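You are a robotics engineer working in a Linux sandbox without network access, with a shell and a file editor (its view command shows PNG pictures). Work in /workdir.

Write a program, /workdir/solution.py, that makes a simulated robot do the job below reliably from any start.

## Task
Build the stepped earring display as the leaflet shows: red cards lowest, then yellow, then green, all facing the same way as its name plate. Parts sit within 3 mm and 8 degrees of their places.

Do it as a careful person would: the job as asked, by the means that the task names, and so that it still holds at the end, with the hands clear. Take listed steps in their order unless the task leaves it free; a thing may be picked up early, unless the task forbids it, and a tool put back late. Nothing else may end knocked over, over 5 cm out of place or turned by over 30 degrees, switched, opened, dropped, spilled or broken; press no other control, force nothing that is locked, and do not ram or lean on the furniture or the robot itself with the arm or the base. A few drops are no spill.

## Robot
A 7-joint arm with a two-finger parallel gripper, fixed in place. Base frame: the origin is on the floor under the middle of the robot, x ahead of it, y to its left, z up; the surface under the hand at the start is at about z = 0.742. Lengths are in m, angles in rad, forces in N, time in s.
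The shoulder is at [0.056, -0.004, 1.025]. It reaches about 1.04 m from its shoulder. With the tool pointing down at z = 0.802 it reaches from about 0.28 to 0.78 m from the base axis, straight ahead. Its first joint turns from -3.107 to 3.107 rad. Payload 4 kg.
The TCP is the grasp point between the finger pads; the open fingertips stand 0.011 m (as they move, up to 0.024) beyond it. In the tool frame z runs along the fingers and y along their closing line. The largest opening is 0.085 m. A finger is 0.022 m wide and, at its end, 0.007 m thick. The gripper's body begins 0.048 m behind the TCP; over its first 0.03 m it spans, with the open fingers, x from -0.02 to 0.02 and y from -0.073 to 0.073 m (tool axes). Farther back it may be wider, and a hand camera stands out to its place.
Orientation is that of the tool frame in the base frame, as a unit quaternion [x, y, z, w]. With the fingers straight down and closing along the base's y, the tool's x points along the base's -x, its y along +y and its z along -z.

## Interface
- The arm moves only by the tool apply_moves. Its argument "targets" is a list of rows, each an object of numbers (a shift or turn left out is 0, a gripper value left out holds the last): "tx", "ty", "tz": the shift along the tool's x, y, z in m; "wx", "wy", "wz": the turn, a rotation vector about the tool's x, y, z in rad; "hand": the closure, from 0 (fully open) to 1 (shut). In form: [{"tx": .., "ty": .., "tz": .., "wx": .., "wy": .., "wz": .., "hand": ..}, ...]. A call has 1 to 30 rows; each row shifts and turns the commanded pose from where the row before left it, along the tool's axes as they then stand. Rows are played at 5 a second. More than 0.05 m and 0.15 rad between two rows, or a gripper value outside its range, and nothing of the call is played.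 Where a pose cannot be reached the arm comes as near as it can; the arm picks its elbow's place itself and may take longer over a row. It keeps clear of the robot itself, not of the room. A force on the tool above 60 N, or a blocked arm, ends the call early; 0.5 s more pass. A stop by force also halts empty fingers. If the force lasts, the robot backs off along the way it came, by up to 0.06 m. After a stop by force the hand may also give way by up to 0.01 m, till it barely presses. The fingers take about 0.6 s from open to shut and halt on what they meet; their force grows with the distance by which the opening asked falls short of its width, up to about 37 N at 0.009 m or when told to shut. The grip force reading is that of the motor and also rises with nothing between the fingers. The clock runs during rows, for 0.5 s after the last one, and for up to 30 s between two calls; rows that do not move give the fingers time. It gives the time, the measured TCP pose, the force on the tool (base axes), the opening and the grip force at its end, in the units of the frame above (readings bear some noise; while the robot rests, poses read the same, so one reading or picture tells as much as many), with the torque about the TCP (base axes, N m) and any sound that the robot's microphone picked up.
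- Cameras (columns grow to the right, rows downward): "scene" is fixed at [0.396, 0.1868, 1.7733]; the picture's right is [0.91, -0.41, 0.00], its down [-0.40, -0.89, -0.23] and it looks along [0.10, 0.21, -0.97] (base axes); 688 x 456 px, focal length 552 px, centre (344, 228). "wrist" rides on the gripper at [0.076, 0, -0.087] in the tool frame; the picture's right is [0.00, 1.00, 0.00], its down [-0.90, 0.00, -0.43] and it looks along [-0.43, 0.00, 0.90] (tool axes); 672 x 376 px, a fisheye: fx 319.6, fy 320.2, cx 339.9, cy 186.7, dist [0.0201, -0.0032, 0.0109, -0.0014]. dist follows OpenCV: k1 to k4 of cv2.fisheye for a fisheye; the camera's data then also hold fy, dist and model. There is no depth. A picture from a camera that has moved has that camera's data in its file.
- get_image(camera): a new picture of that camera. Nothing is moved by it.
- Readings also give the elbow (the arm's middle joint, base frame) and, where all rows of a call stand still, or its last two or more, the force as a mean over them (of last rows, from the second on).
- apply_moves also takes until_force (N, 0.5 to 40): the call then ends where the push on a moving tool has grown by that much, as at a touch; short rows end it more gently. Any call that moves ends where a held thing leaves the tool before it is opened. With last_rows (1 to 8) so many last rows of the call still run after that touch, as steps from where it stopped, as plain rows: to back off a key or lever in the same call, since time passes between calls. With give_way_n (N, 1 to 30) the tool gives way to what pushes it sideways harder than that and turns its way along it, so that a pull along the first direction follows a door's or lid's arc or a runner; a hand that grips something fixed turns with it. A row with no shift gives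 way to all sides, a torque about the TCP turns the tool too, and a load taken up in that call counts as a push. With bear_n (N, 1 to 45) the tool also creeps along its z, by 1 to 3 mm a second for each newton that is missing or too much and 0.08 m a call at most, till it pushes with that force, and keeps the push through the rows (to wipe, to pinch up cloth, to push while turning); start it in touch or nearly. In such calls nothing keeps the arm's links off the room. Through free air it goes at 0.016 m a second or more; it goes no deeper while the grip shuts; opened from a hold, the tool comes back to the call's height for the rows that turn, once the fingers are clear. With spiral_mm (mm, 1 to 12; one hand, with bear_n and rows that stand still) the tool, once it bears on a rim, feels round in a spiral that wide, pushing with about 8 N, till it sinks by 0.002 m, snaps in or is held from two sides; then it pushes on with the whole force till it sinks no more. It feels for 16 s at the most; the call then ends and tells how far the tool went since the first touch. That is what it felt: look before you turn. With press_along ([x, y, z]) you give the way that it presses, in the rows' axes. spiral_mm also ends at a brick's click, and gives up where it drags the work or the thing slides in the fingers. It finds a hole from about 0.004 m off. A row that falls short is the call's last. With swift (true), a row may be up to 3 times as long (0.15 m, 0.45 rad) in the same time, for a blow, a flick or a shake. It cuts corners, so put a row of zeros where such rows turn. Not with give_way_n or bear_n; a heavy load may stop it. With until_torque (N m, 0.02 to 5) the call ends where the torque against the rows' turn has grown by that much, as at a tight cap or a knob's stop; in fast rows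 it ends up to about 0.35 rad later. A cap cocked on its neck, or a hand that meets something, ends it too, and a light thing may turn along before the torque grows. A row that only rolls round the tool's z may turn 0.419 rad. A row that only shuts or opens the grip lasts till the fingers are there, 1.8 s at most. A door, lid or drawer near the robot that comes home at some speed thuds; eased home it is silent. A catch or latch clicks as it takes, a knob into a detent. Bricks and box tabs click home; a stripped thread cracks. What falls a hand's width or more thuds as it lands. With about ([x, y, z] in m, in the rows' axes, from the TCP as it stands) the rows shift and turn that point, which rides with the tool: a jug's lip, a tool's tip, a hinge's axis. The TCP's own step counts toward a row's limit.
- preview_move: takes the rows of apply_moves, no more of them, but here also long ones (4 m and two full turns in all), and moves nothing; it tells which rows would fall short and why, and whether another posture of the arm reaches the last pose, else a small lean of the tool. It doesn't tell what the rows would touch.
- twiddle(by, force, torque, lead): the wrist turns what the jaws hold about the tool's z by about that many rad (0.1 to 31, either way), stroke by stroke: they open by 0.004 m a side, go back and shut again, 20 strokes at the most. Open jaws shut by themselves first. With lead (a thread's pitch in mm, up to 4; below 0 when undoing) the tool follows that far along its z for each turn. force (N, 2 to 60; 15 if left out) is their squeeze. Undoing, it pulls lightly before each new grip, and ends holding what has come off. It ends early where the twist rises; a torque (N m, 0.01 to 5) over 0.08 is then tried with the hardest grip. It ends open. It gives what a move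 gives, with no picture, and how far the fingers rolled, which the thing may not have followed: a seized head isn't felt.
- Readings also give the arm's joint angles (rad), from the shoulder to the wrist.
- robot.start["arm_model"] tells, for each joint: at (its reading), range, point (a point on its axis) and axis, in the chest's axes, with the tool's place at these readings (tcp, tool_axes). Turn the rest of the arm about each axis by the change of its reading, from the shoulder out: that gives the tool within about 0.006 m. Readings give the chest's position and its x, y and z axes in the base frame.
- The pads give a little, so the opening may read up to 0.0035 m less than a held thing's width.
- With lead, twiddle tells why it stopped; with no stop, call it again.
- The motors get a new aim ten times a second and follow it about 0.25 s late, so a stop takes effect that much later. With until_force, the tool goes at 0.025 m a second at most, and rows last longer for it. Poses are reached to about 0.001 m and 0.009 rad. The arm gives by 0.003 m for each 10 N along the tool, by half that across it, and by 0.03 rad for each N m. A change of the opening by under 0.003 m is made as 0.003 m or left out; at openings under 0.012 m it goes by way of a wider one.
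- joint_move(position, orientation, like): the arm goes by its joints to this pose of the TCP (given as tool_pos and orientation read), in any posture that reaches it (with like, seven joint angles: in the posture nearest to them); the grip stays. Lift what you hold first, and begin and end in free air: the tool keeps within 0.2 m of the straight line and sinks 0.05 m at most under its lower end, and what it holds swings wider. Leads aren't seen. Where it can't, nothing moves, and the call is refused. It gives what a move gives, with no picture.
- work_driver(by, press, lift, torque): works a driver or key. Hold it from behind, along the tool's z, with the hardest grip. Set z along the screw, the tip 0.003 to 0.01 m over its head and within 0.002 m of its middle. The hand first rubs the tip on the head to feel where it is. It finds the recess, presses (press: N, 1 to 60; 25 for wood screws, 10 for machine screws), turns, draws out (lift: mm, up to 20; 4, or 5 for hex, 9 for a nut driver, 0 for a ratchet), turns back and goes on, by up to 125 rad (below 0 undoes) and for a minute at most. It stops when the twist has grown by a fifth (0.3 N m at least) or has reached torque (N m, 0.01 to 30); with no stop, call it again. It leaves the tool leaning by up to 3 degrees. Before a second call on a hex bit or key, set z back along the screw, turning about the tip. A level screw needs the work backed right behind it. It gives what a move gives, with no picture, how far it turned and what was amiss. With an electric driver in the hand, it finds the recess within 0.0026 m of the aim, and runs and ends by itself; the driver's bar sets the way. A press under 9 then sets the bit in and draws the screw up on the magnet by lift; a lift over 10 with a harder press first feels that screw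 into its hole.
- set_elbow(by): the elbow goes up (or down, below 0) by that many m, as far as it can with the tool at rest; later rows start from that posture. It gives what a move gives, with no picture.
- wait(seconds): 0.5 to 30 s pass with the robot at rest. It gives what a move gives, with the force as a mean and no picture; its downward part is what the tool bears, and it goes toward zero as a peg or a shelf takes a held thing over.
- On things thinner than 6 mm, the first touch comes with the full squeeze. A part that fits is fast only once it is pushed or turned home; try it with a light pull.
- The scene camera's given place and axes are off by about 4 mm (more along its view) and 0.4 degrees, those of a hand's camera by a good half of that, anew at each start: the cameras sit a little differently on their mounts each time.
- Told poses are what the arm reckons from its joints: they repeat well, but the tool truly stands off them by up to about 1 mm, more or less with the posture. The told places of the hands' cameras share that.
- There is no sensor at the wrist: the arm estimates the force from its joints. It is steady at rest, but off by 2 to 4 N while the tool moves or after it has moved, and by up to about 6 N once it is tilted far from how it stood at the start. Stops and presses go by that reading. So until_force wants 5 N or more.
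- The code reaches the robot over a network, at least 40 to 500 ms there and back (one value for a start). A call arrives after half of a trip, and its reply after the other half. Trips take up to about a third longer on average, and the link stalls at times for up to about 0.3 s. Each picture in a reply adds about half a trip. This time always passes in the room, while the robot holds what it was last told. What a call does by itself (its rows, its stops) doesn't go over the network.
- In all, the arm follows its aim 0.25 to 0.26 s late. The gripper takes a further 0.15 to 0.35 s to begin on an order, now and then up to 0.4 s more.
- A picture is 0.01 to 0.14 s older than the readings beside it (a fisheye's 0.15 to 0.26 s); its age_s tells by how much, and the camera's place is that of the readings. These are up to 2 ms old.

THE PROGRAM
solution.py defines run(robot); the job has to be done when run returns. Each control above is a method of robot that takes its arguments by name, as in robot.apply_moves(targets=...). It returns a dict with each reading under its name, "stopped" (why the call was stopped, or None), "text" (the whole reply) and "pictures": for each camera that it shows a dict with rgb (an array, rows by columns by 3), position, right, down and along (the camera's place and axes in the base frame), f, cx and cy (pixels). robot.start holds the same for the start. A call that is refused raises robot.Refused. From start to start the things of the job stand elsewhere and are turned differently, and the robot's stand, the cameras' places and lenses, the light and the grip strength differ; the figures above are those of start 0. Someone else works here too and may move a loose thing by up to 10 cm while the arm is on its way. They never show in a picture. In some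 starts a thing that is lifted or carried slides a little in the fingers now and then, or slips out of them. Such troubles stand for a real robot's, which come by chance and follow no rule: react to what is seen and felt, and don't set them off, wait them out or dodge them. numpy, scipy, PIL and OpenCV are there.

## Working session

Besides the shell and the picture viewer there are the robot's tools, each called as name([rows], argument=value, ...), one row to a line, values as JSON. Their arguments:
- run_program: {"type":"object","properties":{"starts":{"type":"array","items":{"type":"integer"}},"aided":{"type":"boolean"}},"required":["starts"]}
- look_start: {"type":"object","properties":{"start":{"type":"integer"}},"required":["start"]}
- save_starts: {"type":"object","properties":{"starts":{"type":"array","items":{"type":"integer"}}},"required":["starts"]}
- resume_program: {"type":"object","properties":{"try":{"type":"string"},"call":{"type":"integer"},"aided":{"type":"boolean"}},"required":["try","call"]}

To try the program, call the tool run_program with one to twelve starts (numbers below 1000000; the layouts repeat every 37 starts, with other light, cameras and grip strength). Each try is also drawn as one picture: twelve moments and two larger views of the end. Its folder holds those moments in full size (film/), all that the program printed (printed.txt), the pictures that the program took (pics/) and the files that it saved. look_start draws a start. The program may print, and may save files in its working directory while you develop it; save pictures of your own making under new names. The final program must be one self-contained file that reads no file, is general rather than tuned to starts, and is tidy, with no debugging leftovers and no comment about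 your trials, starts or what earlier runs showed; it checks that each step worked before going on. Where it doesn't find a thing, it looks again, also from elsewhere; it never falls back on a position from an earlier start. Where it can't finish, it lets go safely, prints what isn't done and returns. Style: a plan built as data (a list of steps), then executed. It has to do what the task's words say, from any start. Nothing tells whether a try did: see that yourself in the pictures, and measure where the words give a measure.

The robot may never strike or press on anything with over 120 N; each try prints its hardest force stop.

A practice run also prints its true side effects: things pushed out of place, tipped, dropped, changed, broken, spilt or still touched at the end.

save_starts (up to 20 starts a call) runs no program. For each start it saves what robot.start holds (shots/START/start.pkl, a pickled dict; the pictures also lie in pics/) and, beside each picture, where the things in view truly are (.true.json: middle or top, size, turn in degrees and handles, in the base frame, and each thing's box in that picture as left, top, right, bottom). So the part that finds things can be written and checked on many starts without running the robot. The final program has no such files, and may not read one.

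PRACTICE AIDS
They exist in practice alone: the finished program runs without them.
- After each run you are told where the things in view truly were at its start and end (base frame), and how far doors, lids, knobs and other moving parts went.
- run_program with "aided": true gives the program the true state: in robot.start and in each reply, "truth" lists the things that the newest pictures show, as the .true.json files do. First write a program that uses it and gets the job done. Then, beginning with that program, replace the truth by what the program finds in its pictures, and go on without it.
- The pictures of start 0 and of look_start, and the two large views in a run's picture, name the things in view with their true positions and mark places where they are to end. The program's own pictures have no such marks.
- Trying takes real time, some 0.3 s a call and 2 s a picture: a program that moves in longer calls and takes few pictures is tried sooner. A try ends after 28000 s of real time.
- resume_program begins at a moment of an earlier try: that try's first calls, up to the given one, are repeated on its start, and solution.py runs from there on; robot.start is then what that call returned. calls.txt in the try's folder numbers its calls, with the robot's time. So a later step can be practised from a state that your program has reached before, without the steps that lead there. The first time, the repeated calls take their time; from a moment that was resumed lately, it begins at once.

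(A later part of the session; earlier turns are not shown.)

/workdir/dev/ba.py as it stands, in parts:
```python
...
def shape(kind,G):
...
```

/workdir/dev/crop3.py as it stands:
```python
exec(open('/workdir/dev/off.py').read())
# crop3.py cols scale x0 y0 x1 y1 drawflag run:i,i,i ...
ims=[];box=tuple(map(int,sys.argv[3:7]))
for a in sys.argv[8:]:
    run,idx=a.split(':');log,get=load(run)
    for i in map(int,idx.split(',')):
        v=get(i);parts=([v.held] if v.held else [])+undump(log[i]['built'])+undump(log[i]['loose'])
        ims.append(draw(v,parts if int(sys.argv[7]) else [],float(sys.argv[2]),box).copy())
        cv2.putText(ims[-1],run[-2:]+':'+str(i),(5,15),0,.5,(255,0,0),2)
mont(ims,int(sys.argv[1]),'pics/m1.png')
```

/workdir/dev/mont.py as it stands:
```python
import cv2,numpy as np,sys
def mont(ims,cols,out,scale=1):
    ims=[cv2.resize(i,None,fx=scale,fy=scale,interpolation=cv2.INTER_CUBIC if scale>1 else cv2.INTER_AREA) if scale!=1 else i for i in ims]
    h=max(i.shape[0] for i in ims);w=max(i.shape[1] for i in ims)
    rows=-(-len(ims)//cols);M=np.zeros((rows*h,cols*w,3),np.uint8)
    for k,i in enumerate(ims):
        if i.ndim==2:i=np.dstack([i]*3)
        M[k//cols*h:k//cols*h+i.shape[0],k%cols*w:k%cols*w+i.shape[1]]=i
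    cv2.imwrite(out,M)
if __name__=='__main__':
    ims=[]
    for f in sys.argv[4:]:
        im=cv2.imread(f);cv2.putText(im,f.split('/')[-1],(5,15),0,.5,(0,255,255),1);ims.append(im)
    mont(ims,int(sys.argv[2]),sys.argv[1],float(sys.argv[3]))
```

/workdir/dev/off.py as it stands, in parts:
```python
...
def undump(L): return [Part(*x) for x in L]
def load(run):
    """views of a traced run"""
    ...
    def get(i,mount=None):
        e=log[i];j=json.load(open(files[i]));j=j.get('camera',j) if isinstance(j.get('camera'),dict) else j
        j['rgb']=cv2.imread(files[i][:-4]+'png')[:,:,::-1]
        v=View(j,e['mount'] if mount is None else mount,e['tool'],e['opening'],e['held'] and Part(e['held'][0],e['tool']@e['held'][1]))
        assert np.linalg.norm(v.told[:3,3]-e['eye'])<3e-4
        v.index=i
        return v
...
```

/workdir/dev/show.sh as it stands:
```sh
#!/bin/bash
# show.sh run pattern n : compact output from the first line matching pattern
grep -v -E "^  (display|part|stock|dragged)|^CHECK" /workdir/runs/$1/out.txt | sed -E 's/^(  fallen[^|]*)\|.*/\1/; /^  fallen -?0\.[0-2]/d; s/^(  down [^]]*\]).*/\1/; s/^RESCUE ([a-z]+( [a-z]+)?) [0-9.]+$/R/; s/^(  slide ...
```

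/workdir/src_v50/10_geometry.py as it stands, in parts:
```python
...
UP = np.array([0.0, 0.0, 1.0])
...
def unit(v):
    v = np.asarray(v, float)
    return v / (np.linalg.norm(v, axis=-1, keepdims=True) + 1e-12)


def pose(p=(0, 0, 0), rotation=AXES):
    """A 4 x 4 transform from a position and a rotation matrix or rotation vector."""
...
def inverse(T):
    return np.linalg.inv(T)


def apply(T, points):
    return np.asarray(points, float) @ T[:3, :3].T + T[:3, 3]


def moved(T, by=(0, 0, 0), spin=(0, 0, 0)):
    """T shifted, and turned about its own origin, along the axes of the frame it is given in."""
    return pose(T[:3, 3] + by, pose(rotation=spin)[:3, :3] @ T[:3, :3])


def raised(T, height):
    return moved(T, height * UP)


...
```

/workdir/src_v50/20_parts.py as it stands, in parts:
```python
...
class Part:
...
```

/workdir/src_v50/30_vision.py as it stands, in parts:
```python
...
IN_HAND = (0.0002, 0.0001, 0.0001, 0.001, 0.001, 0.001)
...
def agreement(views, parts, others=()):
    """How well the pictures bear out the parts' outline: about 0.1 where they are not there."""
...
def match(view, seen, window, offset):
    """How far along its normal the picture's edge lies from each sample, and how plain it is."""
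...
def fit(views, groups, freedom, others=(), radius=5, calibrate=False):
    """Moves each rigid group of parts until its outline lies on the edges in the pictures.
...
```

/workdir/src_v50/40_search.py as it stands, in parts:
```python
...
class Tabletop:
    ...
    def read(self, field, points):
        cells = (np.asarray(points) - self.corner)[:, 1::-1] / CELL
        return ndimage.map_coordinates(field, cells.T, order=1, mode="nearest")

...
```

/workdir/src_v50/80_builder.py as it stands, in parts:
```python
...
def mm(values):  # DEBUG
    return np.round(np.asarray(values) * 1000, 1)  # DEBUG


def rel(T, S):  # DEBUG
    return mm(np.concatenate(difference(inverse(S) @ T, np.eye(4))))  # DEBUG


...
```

```bash
cd /workdir && cat > dev/t16.py <<'E'
exec(open('/workdir/dev/off.py').read())
# where real drops landed
for d in sorted(glob.glob('/workdir/runs/04[36]_*')+glob.glob('/workdir/runs/050_*')):
    if not os.path.exists(d+'/log.pkl'): continue
    log=pickle.load(open(d+'/log.pkl','rb'));calls=pickle.load(open(d+'/calls.pkl','rb'))
    for c in calls:
        if c[3].get('stopped') and 'left the tool' in c[3]['stopped']:
            t=c[3]['t'];k=max(i for i,e in enumerate(log) if e['t']<t);e=log[k]
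            base=undump(e['built'])[0];p=apply(inverse(base.pose),c[3]['tool_pos'])
            nxt=[l for l in log[k:k+20] if l.get('found') is not None]
            s=''
            if nxt: P=Part(nxt[0]['seek'][1],nxt[0]['found']);s='%s %s'%(mm(apply(inverse(base.pose),P.middle)).round(),P.pose[2,:3])
            print(d[-12:],e['held'] and e['held'][0],e['tag'][-28:],mm(p).round(),'->',s)
E
python dev/t16.py; dev/show.sh 050_start214 2 22 230
```

```text
043_start117 rail t_part/try_to_fit/fetch/take [ -56. -146.  113.] -> 
043_start117 yellow card t_part/try_to_fit/fetch/take [-257. -105.  165.] -> [-151. -100.    2.] [-0.01 -1.   -0.01]
043_start118 None ake/grip/approach/close_view [  99. -113.   48.] -> 
043_start118 green card t_part/try_to_fit/fetch/take [-63.  46. 225.] -> 
043_start119 red card t_part/try_to_fit/fetch/take [-166. -201.  165.] -> [-192. -269.    2.] [-0.    1.   -0.05]
043_start139 short post t_part/try_to_fit/fetch/take [-83. -38. 112.] -> [-60. -40.  27.] [0.68 0.73 0.01]
043_start139 short post ry_to_fit/fetch/recover/take [-249.  213.   74.] -> 
043_start139 green card t_part/try_to_fit/fetch/take [294. 111. 165.] -> [290. 130.  17.] [-0.01  1.   -0.01]
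043_start139 yellow card t_part/try_to_fit/fetch/take [232. 111. 165.] -> [159. 165.  10.] [-0.07  0.96 -0.26]
043_start139 yellow card t_part/try_to_fit/fetch/take [211.  55. 166.] -> 
046_start151 rail t_part/try_to_fit/fetch/take [  68. -126.   76.] -> 
046_start153 rail t_part/try_to_fit/fetch/take [-36. -39. 136.] -> [-26. -52.  43.] [ 0. -0.  1.]
046_start153 yellow card t/try_to_fit/look_again/look [  35. -107.  254.] -> [-105. -126.   23.] [ 1.   -0.01  0.02]
046_start174 tall post t_part/try_to_fit/fetch/take [-120.    2.  106.] -> [-196.   23.   12.] [-0.79  0.61  0.  ]
046_start174 tall post ry_to_fit/fetch/recover/take [ 41.  15. 103.] -> [85. 10. 28.] [-0.87 -0.5   0.  ]
046_start174 tall post t/try_to_fit/look_again/look [238. -81. 179.] -> 
046_start174 None ake/grip/approach/close_view [-211. -241.   92.] -> 
046_start174 green card t_part/try_to_fit/fetch/take [-288. -181.  166.] -> [-290. -220.   18.] [-0.02  1.   -0.  ]
050_start188 None ake/grip/approach/close_view [-240. -128.   94.] -> 
050_start188 None ake/grip/approach/close_view [-165.  -10.   92.] -> 
050_start191 green card t_part/try_to_fit/fetch/take [-197.   41.  182.] -> [-234.   97.   12.] [ 0.   -0.94 -0.33]
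050_start192 green card t_part/try_to_fit/fetch/take [-223.   -0.  165.] -> [-244.  -16.   40.] [-0.28  0.1   0.96]
050_start192 yellow card t_part/try_to_fit/fetch/take [-193.  -90.  164.] -> [-224. -108.   17.] [-0. -1. -0.]
050_start192 red card t_part/try_to_fit/fetch/take [-237.  -63.  164.] -> [-322. -130.    2.] [-0.01  1.   -0.01]
050_start198 short post t/try_to_fit/look_again/look [ 12. -66. 246.] -> [ -63. -104.   11.] [-0.81 -0.58  0.03]
050_start209 tall post art/try_to_fit/put/high_view [-104.   55.  103.] -> 
050_start209 tall post t_part/try_to_fit/fetch/take [-57.  44. 143.] -> 
050_start214 green card t_part/try_to_fit/fetch/take [-276. -139.  166.] -> 
050_start214 yellow card t_part/try_to_fit/fetch/take [-153.  -36.  166.] -> [-180.  -66.   18.] [-0.01 -1.   -0.02]
Noticed: the part has slipped out of the fingers. PLACED 80 [ -0.2 -2.6 0.7 116.6 -0.4 4.3] 0.06 -0.06;
R fallen 0.36 z8 [ 0.55 -0.83 0.13]; fallen 0.41 z105 [ 0.01 0.04 -1. ]; fallen 0.39 z88 [-0.92 -0.35 -0.17]; fallen 0.39 z82 [ 0.93 -0.35 -0.09]; fallen 0.52 z56 [-0.31 0.66 -0.69]; fallen 0.76 z147 [-0.96 -0.25 0.12]; fallen 0.4
Noticed: the fingers cannot get at the fallen green card. PLACED 126 [ -0.2 -2.3 -0.3 122.9 0.2 -1.4] -0.02 0.11;
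R fallen 0.86 z17 [-0.01 -1. -0. ]; found 131 [259.9 504.1 757. ]; direct inf side inf; route 106 of 106 cost 206.16 [ 282. -528. 3141.6];
Noticed: the fingers cannot get at the fallen green card. PLACED 139 [ -0.2 -2.3 -0.4 127.1 0.3 -0.8] 0.08 -0.14;
R fallen 0.86 z17 [-0.01 -1. 0. ]; found 144 [259.9 504. 757. ]; direct inf side inf; route 106 of 106 cost 206.16 [ 282. -528. 3141.6];
Noticed: the fingers cannot get at the fallen green card. PLACED 152 [ 0.4 -2.7 -0.2 119.9 -0.1 0.3] 0.00 -0.02; take cost 0.0 pitch 0 lean 1.0 0.0; shut 2.2 2.4 [0.0, 0.8, 0.7]; down [ 0.6 0.5 11.1 5.7 0.3 -2.2]; down [ 0.2 0.4 0
R fallen 0.87 z17 [-0. -1. 0.]; found 172 [260. 504.2 757. ]; direct inf side inf; route 100 of 100 cost 1.94 [ 282. -528. 3141.6]; press 0.0 [ 56.5 -105.8 629.8] lean 0.00; touched 0.2 0.3 F 3.2; slid 119.3 ;
R fallen 0.85 z17 [-0.01 -1. 0. ]; found 177 [309.2 403.5 756.6]; direct inf side inf; route 81 of 81 cost 0.87 [ 234. -426. 2618.]; press 0.1 [ 57.8 -105.2 646.4] lean 0.00; touched 0.6 -0.1 F 3.3; slid 119.3 ;
R fallen 0.88 z12 [-0.25 -0.95 0.18]; found 182 [320.8 383.6 752.4]; direct 62.3 side inf; route 78 of 78 cost 0.70 [ 222. -408. 2618.]; push 0.0 [ 25.1 -31.1 0. ] lean 0.00; slid 39.9 ;
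R fallen 0.86 z10 [-0.17 -0.98 0.13]; found 187 [331.9 374.7 750. ]; direct inf side inf; route 76 of 76 cost 0.58 [ 210. -396. 2618.]; push 0.0 [ 18.5 -35.5 0. ] lean 0.00; slid 39.8 ;
R fallen 0.81 z1 [-0. -1. 0.]; found 192 [332.5 373.2 740.7]; direct inf side inf; route 76 of 76 cost 0.60 [ 210. -396. 2618.]; press 0.5 [ 210. -396. 2618.] lean 0.00; touched 0.5 1.0 F 4.5; slid 449.7 ;
R fallen 0.83 z0 [-0. -1. -0.03]; found 197 [534.6 -22.9 740.5]; direct 44.8 side inf; edge 3 [ 0. -0.7 -0. 0. -0. 2.9] 0.7579081013663223; at edge -18.7 [-33. -26.3 117.7]; press 0.6 [-33. -26.3 117.7] lean 0.00; touched 0.4 0.6 
R fallen 0.86 z1 [ 0.01 -1. -0.04]; found 202 [501.1 -49.1 740.6]; direct 0.0 side inf; edge 3 [-0. -0.2 -0. -0. -0. 1.2] 0.5984928180089821; at edge 23.5 [-0. 0. 5.3]; grasp 0.0; shut 2.2 2.4 [-2.3, 5.1, -1.5]; down [ 0.4 0.3 11.
Noticed: the part has slipped out of the fingers. PLACED 219 [ -0.6 -2.8 -0.1 102.1 -0.1 4.3] 0.22 0.05;
R fallen 0.86 z18 [-0.01 -1. -0.02]; found 224 [367.5 472.8 757.6]; direct inf side inf; route 9 of 94 cost 1.19 [-12. -54. 0.]; press 0.0 [-12. -54. 0.] lean 0.00; touched -0.4 1.3 F 3.7; slid 55.1 ;
R fallen 0.88 z10 [-0.42 -0.91 0.01]; found 229 [359.3 416.3 750.6]; direct inf side inf; route 85 of 85 cost 0.71 [ 186. -438. 3141.6]; push 0.0 [ 24.4 -31.7 0. ] lean 0.00; slid 17.3 stopped;
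R fallen 0.80 z1 [-0. -1. 0.01]; found 234 [363.8 410.5 741. ]; direct inf side inf; route 84 of 84 cost 0.74 [ 180. -432. 3141.6]; press 0.4 [ 180. -432. 3141.6] lean 0.00; touched 0.3 1.3 F 3.8; slid 467.4 ;
R fallen 0.90 z1 [ 0.01 -1. 0. ]; found 239 [487.9 83.3 741.4]; direct 64.4 side inf; route 21 of 21 cost 0.15 [ 54. -108. 785.4]; press 0.2 [ 54. -108. 785.4] lean 0.00; touched -0.3 1.1 F 4.7; slid 120.2 ;
R fallen 0.91 z2 [ 0. -1. -0.01]; found 244 [538.5 -20.3 741.6]; direct 43.1 side inf; edge 3 [ 0. 0.1 -0. -0. -0. -1.4] 0.7215063148902845; at edge -23.5 [-36.6 -29.4 38.2]; press 0.6 [-36.6 -29.4 38.2] lean 0.00; touched -0.3 0.
R fallen 0.89 z1 [ 0.02 -1. -0.02]; found 249 [503.1 -49.3 741.5]; direct 0.7 side inf; edge 3 [-0. 0.3 -0. -0. -0. 1. ] 0.5744744848445034; at edge 22.6 [-0.7 -0.5 4.8]; grasp 0.7; shut 2.2 2.4 [-2.1, 5.0, -3.8]; down [ 0.4 0.5 1
```

```bash
cd /workdir && grep -n -B32 "does not go into its seat" runs/050_start198/out.txt | cut -c1-170; python dev/crop3.py 4 1.4 200 130 480 376 1 050_start198:34,35,36,37,38,39,40,41
```

```text
31-  part 26 [ 0.2 -0.1  0.5 -0.   0.   0. ] 0.62
32-  shut 21.8 21.6 [0.5, 1.9, 1.7]
33-  slide 0.0 0.54 0.54  held 27 [-0.2 -0.1  0.   0.2 -0.2  0. ] 0.59 21.8 
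34-  slide 0.0 0.60 0.60  held 28 [-0.2 -0.1  0.  -0.  -0.2  0. ] 0.63 21.8 
35-  display [ 0.5  0.4 -0.3  0.   0.   1.7] 0.71
36-  slide 0.0 0.57 0.57  held 29 [-0.1 -0.   0.1  0.1 -0.2  0. ] 0.59 21.8 
37-  display [-0.  -0.3  0.8  0.   0.  -0.8] 0.72
38-  down [-0.2 -0.   0.3 -0.7  3.8 -2. ] [-1.6, 1.3, 2.5] [-0.32, -0.03, 0.04]
39- PLACED 31 [ 0.7 -0.   0.   0.  -0.   0. ] 0.72 0.74
40-short post [0.1  0.   0.02] 194.1
41- take cost 0.5 pitch -0 lean 0.0 0.0
42-  part 32 [-0.3  0.3 -0.1 -0.   0.   0. ] 0.83
43-  part 33 [-0.1 -0.3  0.8  0.   0.   0. ] 0.70
44-  shut 21.8 21.6 [-0.5, 2.8, 1.7]
45-  slide 0.0 0.59 0.59  held 34 [-0.2 -0.1 -0.  -0.  -0.  -0. ] 0.63 21.8 
46-  slide 2.1 0.35 0.40  held 35 [ 0.   0.  -0.   0.   0.1 -0. ] 0.35 21.8 
47-  display [ 0.1 -0.2 -0.4  0.   0.  -1.4] 0.71
48-  slide 2.1 0.29 0.44  held 36 [ 0.   0.  -2.1 -0.   0.  -0. ] 0.45 21.8 SLID
49-  display [ 0.1 -0.2  0.3  0.  -0.   0.2] 0.64
50-  down [-0.2  0.5 21.3  1.9  0.2 -1.7] [0.9, 0.7, 1.9] [-0.08, 0.23, 0.11]
51-  slide 0.0 0.45 0.45  held 37 [-0.  -0.  -0.   0.2 -0.   0. ] 0.45 21.8 
52-  display [ 0.1  0.2  0.3  0.  -0.  -0. ] 0.62
53-  down [ 0.1 -0.  20.8  2.1  0.2 -1.7] [-0.7, 2.1, 2.6] [-0.3, 0.0, 0.13]
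54-  slide 0.0 0.46 0.46  held 38 [ 0.  0. -0. -0.  0.  0.] 0.46 21.8 
55-  display [-0.   0.1  0.2  0.  -0.  -0.9] 0.63
56-  down [ 0.6  0.2 20.6  2.1  0.3 -0.8] [-1.0, 3.4, 1.2] [-0.56, -0.09, 0.12]
57-  slide 0.0 0.45 0.45  held 39 [-0.  -0.  -0.   0.2 -0.   0. ] 0.45 21.8 
58-  display [ 0.1 -0.3 -0.4  0.  -0.   1. ] 0.64
59-  down [-0.2 -0.2 21.1 -5.8  2.1  0.2] [0.0, 2.4, 1.4] [-0.31, 0.13, 0.12]
60-  slide 0.0 0.43 0.43  held 40 [-0.2  0.   0.   0.  -0.1 -0. ] 0.45 21.8 
61-  display [-0.3  0.1  0.2  0.  -0.  -0.2] 0.64
62-  down [ 0.1 -0.  20.7  2.3 -3.9  0.4] [-1.8, 2.2, 2.5] [-0.35, -0.13, 0.0]
63:Noticed: the short post does not go into its seat.
```

View /workdir/pics/m1.png

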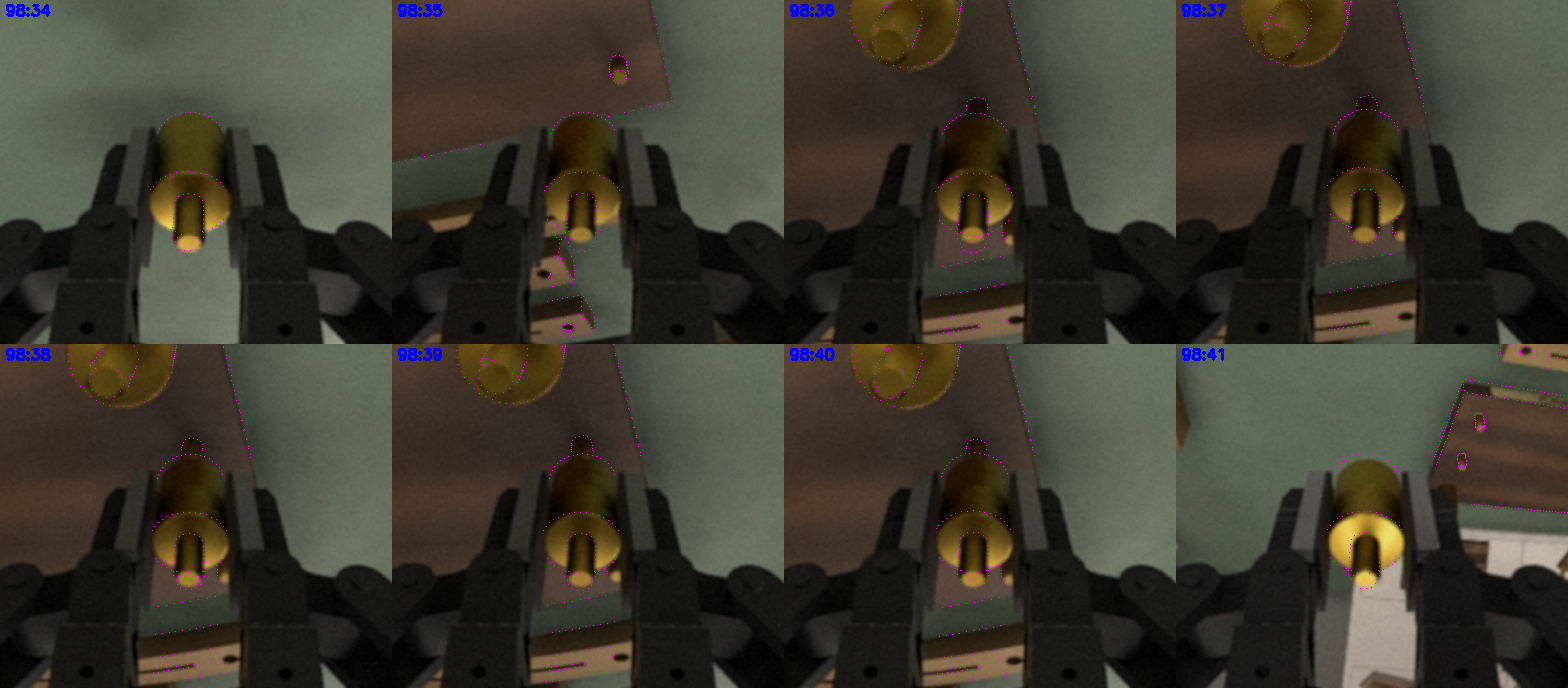

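```bash
cd /workdir && awk '$5>210 && $5<245' runs/050_start198/moves.txt | cut -c1-230 | head -20; cat > dev/t17.py <<'E'
import glob,pickle,numpy as np,re
# stops at a touch with their force and how far the tool went
for d in sorted(glob.glob('/workdir/runs/04[36]_*')+glob.glob('/workdir/runs/05*')):
    n=0;out=[]
    for l in open(d+'/out.txt'):
        if re.match(r'(tall|short|rail|red|green|yellow) ',l): cur=l.split()[0]
        if l.startswith('  down'):
            z=float(l.split('[')[1].split()[2]);lim=13.5 if cur in('red','green','yellow') else 16.5
            if z>lim: out.append('%s %.0f'%(cur,z))
    if out: print(d[-12:],*out,sep='; ')
E
python dev/t17.py
```

```text
92 apply_moves 6 t 210.8 [ 615.2 -207.1  798.6] q [-0.17  0.93  0.38  1.26 -0.36  1.02  0.6 ] F [-1.9, 2.1, -0.5] op 0.0218 
94 apply_moves 10 t 214.1 [590.8 -37.  854.3] q [ 0.18  0.73  0.43  1.48 -0.34  1.    0.31] F [1.0, 0.9, 0.8] op 0.0218 
96 apply_moves 4 t 216.1 [645.2 -39.8 886.2] q [ 0.14  0.81  0.43  1.21 -0.33  1.19  0.26] F [-0.2, 1.4, -1.3] op 0.0218 
97 apply_moves 10 t 220.0 [644.5 -38.4 817.1] q [ 0.13  0.89  0.39  1.28 -0.36  1.04  0.28] F [1.1, 0.5, 1.1] op 0.0218 
99 apply_moves 24 t 222.3 [644.3 -38.4 817. ] q [ 0.13  0.89  0.39  1.28 -0.35  1.04  0.28] F [0.9, 0.7, 1.9] op 0.0218 stopped in row 5: the force on the tool changed by as much as was asked; the commanded pose now lies on the ro
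100 apply_moves 10 t 225.0 [645.1 -39.1 819.7] q [ 0.13  0.89  0.39  1.28 -0.35  1.04  0.28] F [-1.1, 2.7, 0.9] op 0.0218 
102 apply_moves 24 t 227.2 [644.8 -38.9 816.8] q [ 0.13  0.89  0.39  1.28 -0.35  1.04  0.28] F [-0.7, 2.1, 2.6] op 0.0218 stopped in row 5: the force on the tool changed by as much as was asked; the commanded pose now lies on the 
103 apply_moves 9 t 229.8 [644.4 -38.7 820. ] q [ 0.13  0.88  0.39  1.28 -0.35  1.04  0.27] F [-0.9, 3.5, 0.4] op 0.0218 
105 apply_moves 24 t 232.1 [645.3 -38.7 816.8] q [ 0.13  0.89  0.38  1.28 -0.35  1.04  0.27] F [-1.0, 3.4, 1.2] op 0.0218 stopped in row 5: the force on the tool changed by as much as was asked; the commanded pose now lies on the 
106 apply_moves 9 t 234.6 [643.7 -39.1 820.2] q [ 0.13  0.88  0.39  1.28 -0.34  1.04  0.27] F [-0.5, 2.3, -0.7] op 0.0218 
108 apply_moves 24 t 236.9 [644.4 -38.9 816.9] q [ 0.13  0.89  0.38  1.28 -0.34  1.04  0.27] F [0.0, 2.4, 1.4] op 0.0218 stopped in row 5: the force on the tool changed by as much as was asked; the commanded pose now lies on the r
109 apply_moves 10 t 239.6 [644.9 -38.8 819.7] q [ 0.12  0.88  0.38  1.28 -0.34  1.03  0.27] F [-1.1, 1.7, 1.8] op 0.0218 
111 apply_moves 24 t 242.0 [644.7 -38.8 816.7] q [ 0.12  0.89  0.38  1.29 -0.34  1.03  0.27] F [-1.8, 2.2, 2.5] op 0.0218 stopped in row 6: the force on the tool changed by as much as was asked; the commanded pose now lies on the 
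112 apply_moves 9 t 244.5 [644.5 -38.4 819.5] q [ 0.12  0.88  0.37  1.29 -0.34  1.03  0.27] F [0.6, 2.1, 1.4] op 0.0218 
043_start117; red 15
043_start118; green 20
046_start151; red 16
046_start153; green 19; green 19; yellow 26; red 16
046_start156; green 16; red 16
050_start192; yellow 18
050_start198; short 21; short 21; short 21; short 21; short 21
050_start207; yellow 24; red 17
050_start209; green 14
050_start212; green 18
```

```bash
cd /workdir && python - <<'E'
import pickle,numpy as np
c=pickle.load(open('runs/050_start198/calls.pkl','rb'))
for n,name,k,o in c:
    if n in(99,102):
        print(n,{a:b for a,b in k.items() if a!='targets'},[round(r.get('tz',0)*1000,1) for r in k['targets']][:9]);print(o['text'][:900])
for n,name,k,o in c:
    if n<99 and o.get('stopped'): print(n,o['stopped'][:18],o['tool_pos'],o['ft_force'],o['moment'],len(k['targets']))
E
python dev/crop3.py 2 1.2 0 0 672 376 1 050_start198:36,35
```

```text
99 {'until_force': 7.0} [0.5, 2.0, 1.5, 1.2, 1.2, 1.2, 1.2, 1.2, 1.2]
t: 222.3
tool_pos: [0.6443, -0.0384, 0.817]
orientation: [1.0, -0.016, 0.0, -0.001]
ft_force: [0.9, 0.7, 1.9]
moment: [-0.08, 0.23, 0.11]
opening: 0.0218
grasp_force: 26.9
joint angles: [0.133, 0.888, 0.393, 1.285, -0.354, 1.037, 0.279]
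elbow: [0.386, 0.037, 1.2881]
joints allow a turn about the tool's z of: [3.665, -3.665]
chest position: [-0.0001, -0.0001, 1.0249]
chest axes: [[1.0, 0.0, 0.0], [0.0, 1.0, 0.0], [0.0, 0.0, 1.0]]
stopped in row 5: the force on the tool changed by as much as was asked; the commanded pose now lies on the row's line, as far along as the tool got
102 {'until_force': 7.0} [2.7, 2.0, 1.5, 1.2, 1.2, 1.2, 1.2, 1.2, 1.2]
t: 227.2
tool_pos: [0.6448, -0.0389, 0.8168]
orientation: [1.0, -0.016, 0.0, -0.001]
ft_force: [-0.7, 2.1, 2.6]
moment: [-0.3, 0.0, 0.13]
opening: 0.0218
grasp_force: 27.0
joint angles: [0.127, 0.888, 0.389, 1.283, -0.351, 1.037, 0.278]
elbow: [0.386, 0.036, 1.2879]
joints allow a turn about the tool's z of: [3.665, -3.665]
chest position: [-0.0001, -0.0001, 1.0249]
chest axes: [[1.0, 0.0, 0.0], [0.0, 1.0, 0.0], [0.0, 0.0, 1.0]]
stopped in row 5: the force on the tool changed by as much as was asked; the commanded pose now lies on the row's line, as far along as the tool got
39 stopped in row 23: [0.6498, 0.1792, 0.8189] [-0.4, 0.9, 2.2] [-0.26, -0.05, 0.02] 25
59 stopped in row 21: [0.6976, -0.0251, 0.8199] [0.2, 1.9, 1.4] [-0.15, 0.22, 0.02] 24
79 stopped in row 22: [0.5969, 0.1658, 0.7943] [-1.6, 1.3, 2.5] [-0.32, -0.03, 0.04] 24
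```

View /workdir/pics/m1.png

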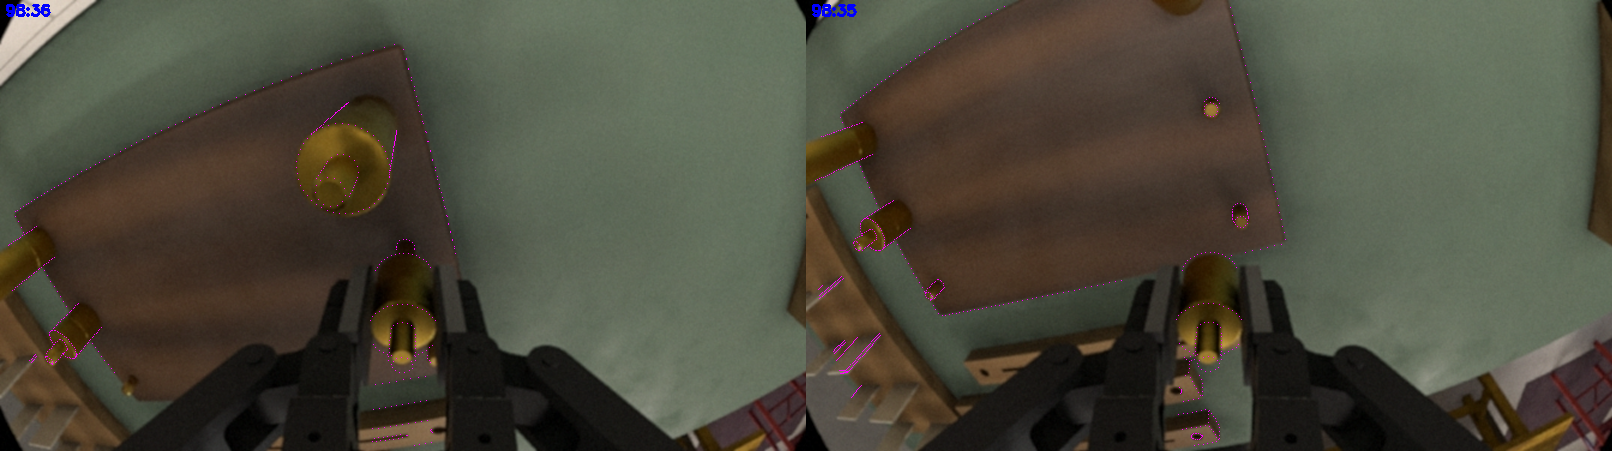

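```bash
cd /workdir && cat > dev/t18.py <<'E'
exec(open('/workdir/dev/off.py').read())
SLIPPING=(0.003,0.0001,0.003,0.001,0.01,0.001)
res={'post':[],'rail':[]}
t0=time.process_time()
for d in sorted(glob.glob('/workdir/runs/046_*')+glob.glob('/workdir/runs/050_*')+glob.glob('/workdir/runs/043_*')):
    if not os.path.exists(d+'/log.pkl'): continue
    log,get=load(d.split('/')[-1])
    for i,e in enumerate(log):
        if e['held'] and 'card' not in e['held'][0] and (e['tag'].endswith('put') or e['tag'].endswith('put/high_view') or e['tag'].endswith('fetch/take')):
            v=get(i);part=v.held;before=part.pose
            fit([v],[[part]],IN_HAND,radius=3);a0=agreement([v],[part])
            def score(T): return agreement([v],[Part(part.kind,T)] if 0 else [setattr(part,'pose',T) or part])
            T=max((raised(before,-s) for s in np.arange(0,0.012 if part.kind=='rail' else 0.045,0.001)),key=score)
            sight=unit(Part(part.kind,T).middle-v.eye)
            T=max((moved(T,s*sight+z*UP) for s in np.arange(-0.01,0.011,0.002) for z in(-0.001,0,0.001)),key=score)
            part.pose=T;fit([v],[[part]],SLIPPING,radius=2);a1=agreement([v],[part])
            dd=rel(part.pose,before);dd[0]*=np.sign((inverse(v.tool)@before)[0,0])
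            res[part.shape.family].append([*dd[[0,2,4]],a1-a0])
            if a1-a0>0.06 or np.hypot(dd[0],dd[2])>3: print(d[-12:],i,part.kind,dd[[0,2,4]],'%.2f %.2f'%(a0,a1))
for k,r in res.items(): print(k,len(r));print(np.percentile(r,[5,25,50,75,95],axis=0))
print(time.process_time()-t0)
E
python dev/t18.py 2>&1 | tail -90
```

```text
043_start137 36 short post [ -0.2   0.1 -15.7] 0.38 0.45
043_start138 13 tall post [-0.2  0.8 -4.2] 0.58 0.65
043_start138 28 short post [ -0.6  -0.3 -10.3] 0.55 0.61
043_start139 17 tall post [-0.5  0.1 -8.7] 0.53 0.59
043_start140 22 tall post [ 2.   2.9 -3.8] 0.33 0.40
043_start140 27 short post [-0.4  0.9 -5.6] 0.48 0.59
043_start140 34 short post [-0.4  1.  -7.9] 0.43 0.56
046_start151 14 tall post [-0.   1.1 -8.2] 0.54 0.62
046_start151 22 tall post [ 2.2  2.5 -7.9] 0.39 0.44
046_start151 34 short post [-0.7 -0.4 -9.1] 0.42 0.48
046_start151 66 rail [  0.3  -0.1 -53.3] 0.67 0.83
046_start153 14 tall post [-0.3  1.2  0.3] 0.40 0.51
046_start153 21 tall post [ 0.4  0.9 -5.2] 0.59 0.65
046_start153 22 tall post [ 0.9  1.3 -5.6] 0.53 0.60
046_start153 28 short post [-0.5  0.3 -2.9] 0.57 0.64
046_start153 35 short post [ -0.6   0.2 -14.2] 0.47 0.54
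046_start154 13 tall post [ -0.8  -0.3 -10. ] 0.59 0.65
046_start154 20 tall post [-0.1  0.9 -6.9] 0.57 0.66
046_start154 21 tall post [ 0.4  1.  -5.9] 0.56 0.65
046_start154 22 tall post [ 0.4  1.3 -6.1] 0.46 0.57
046_start155 20 tall post [-0.4  0.1 -5.8] 0.63 0.70
046_start156 13 tall post [  0.4 -18.2 -10. ] 0.16 0.67
046_start156 20 tall post [-0.4  1.3 -8.3] 0.50 0.63
046_start156 29 short post [ 0.2  1.1 -4.5] 0.56 0.64
046_start156 35 short post [-0.   0.8 -7.5] 0.52 0.60
046_start156 36 short post [ 0.2  0.7 -9.6] 0.54 0.61
046_start165 28 short post [ 0.7  1.4 -5.4] 0.54 0.62
046_start166 15 tall post [0.8 3.2 5.4] 0.40 0.41
046_start166 20 tall post [-0.4  0.7 -7.9] 0.57 0.65
046_start166 21 tall post [-0.1  1.  -5.3] 0.68 0.75
046_start166 34 short post [-0.3  0.2 -9.2] 0.57 0.64
046_start166 43 rail [ 0.1 -2.3 -0.4] 0.81 0.89
046_start166 62 rail [  0.2   0.2 -45.1] 0.75 0.83
046_start170 22 tall post [ -0.2   0.8 -13.6] 0.54 0.65
046_start170 23 tall post [ -0.3   0.5 -12.4] 0.50 0.60
046_start170 38 short post [0.9 3.  8.9] 0.51 0.56
046_start171 13 tall post [ 0.3  1.4 -5.2] 0.49 0.59
046_start171 14 tall post [ 0.2  1.8 -0.2] 0.41 0.64
046_start171 28 short post [ 0.1  1.2 -6.3] 0.42 0.52
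046_start171 29 short post [ 0.1  0.9 -6. ] 0.45 0.55
046_start171 44 rail [-0.6 -0.3 50.8] 0.81 0.88
046_start172 22 tall post [-0.4  0.4 -4.5] 0.50 0.61
046_start172 28 short post [-0.2  0.8 -6.7] 0.42 0.52
046_start172 34 short post [-0.2  0.2 -5.9] 0.50 0.56
046_start174 236 short post [ 0.3  1.6 -6. ] 0.51 0.69
050_start188 55 rail [-0.5 -0.2 52.9] 0.75 0.88
050_start190 20 tall post [0.4 2.1 6.6] 0.57 0.65
050_start190 21 tall post [  0.    1.1 -10.9] 0.53 0.64
050_start191 28 short post [-0.3  1.1 -0.1] 0.50 0.58
050_start191 36 short post [ -0.7  -0.7 -17.5] 0.40 0.47
050_start192 13 tall post [ 0.   0.9 -3.2] 0.64 0.71
050_start192 34 short post [  0.1 -19.2  14.6] -0.03 0.51
050_start198 14 tall post [ -0.7  -2.1 -18.4] 0.41 0.47
050_start198 35 short post [-5.9 -8.7  1. ] 0.35 0.66
050_start198 36 short post [-5.8 -9.   1.6] 0.27 0.60
050_start198 37 short post [-6.  -6.9  1.3] 0.45 0.56
050_start198 38 short post [-5.8 -6.8 -0.3] 0.46 0.60
050_start198 39 short post [-5.9 -7.  -1.6] 0.45 0.60
050_start198 40 short post [-6.2 -6.6  0.8] 0.45 0.60
050_start202 22 tall post [ -0.3   0.3 -11.9] 0.51 0.61
050_start202 27 short post [ -0.7   0.  -11.4] 0.48 0.56
050_start202 34 short post [  0.1   0.8 -13.5] 0.52 0.60
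050_start207 22 tall post [  0.1 -17.1 -12.7] 0.23 0.63
050_start207 37 short post [0.2 2.4 6.5] 0.46 0.53
050_start209 13 tall post [-0.   0.8 -3.1] 0.64 0.71
050_start209 60 tall post [ -1.6  -2.1 -15.7] 0.59 0.65
050_start209 61 tall post [ -1.5  -2.4 -21. ] 0.39 0.47
050_start209 80 tall post [ 2.3  3.3 -4.2] 0.33 0.43
050_start209 85 short post [ 0.2  2.  12.9] 0.53 0.63
050_start209 86 short post [ 0.3  1.6 -2. ] 0.37 0.55
050_start212 15 tall post [  0.8   0.2 -28.1] 0.41 0.52
050_start212 28 short post [ 0.2  0.7 -2.4] 0.57 0.64
050_start212 34 short post [ -0.8   0.5 -10.7] 0.46 0.61
050_start212 49 rail [-0.3 -2.3 -1.7] 0.65 0.84
050_start214 27 short post [-1.  -0.3 -5.5] 0.60 0.67
050_start220 29 short post [-0.8  0.5 -5.3] 0.43 0.54
050_start220 34 short post [-1.  -0.3 -8.4] 0.51 0.57
post 429
[[ -0.96  -1.1  -14.72  -0.  ]
 [ -0.4   -0.3   -9.9    0.01]
 [ -0.1    0.2   -6.1    0.03]
 [  0.3    0.9   -1.5    0.05]
 [  0.9    2.    12.76   0.11]]
rail 326
[[-0.5  -0.6  -5.07 -0.  ]
 [-0.2  -0.2  -1.3  -0.  ]
 [-0.1   0.    0.4   0.  ]
 [ 0.1   0.2   2.27  0.  ]
 [ 0.4   0.6   5.57  0.03]]
86.19452595300001
```

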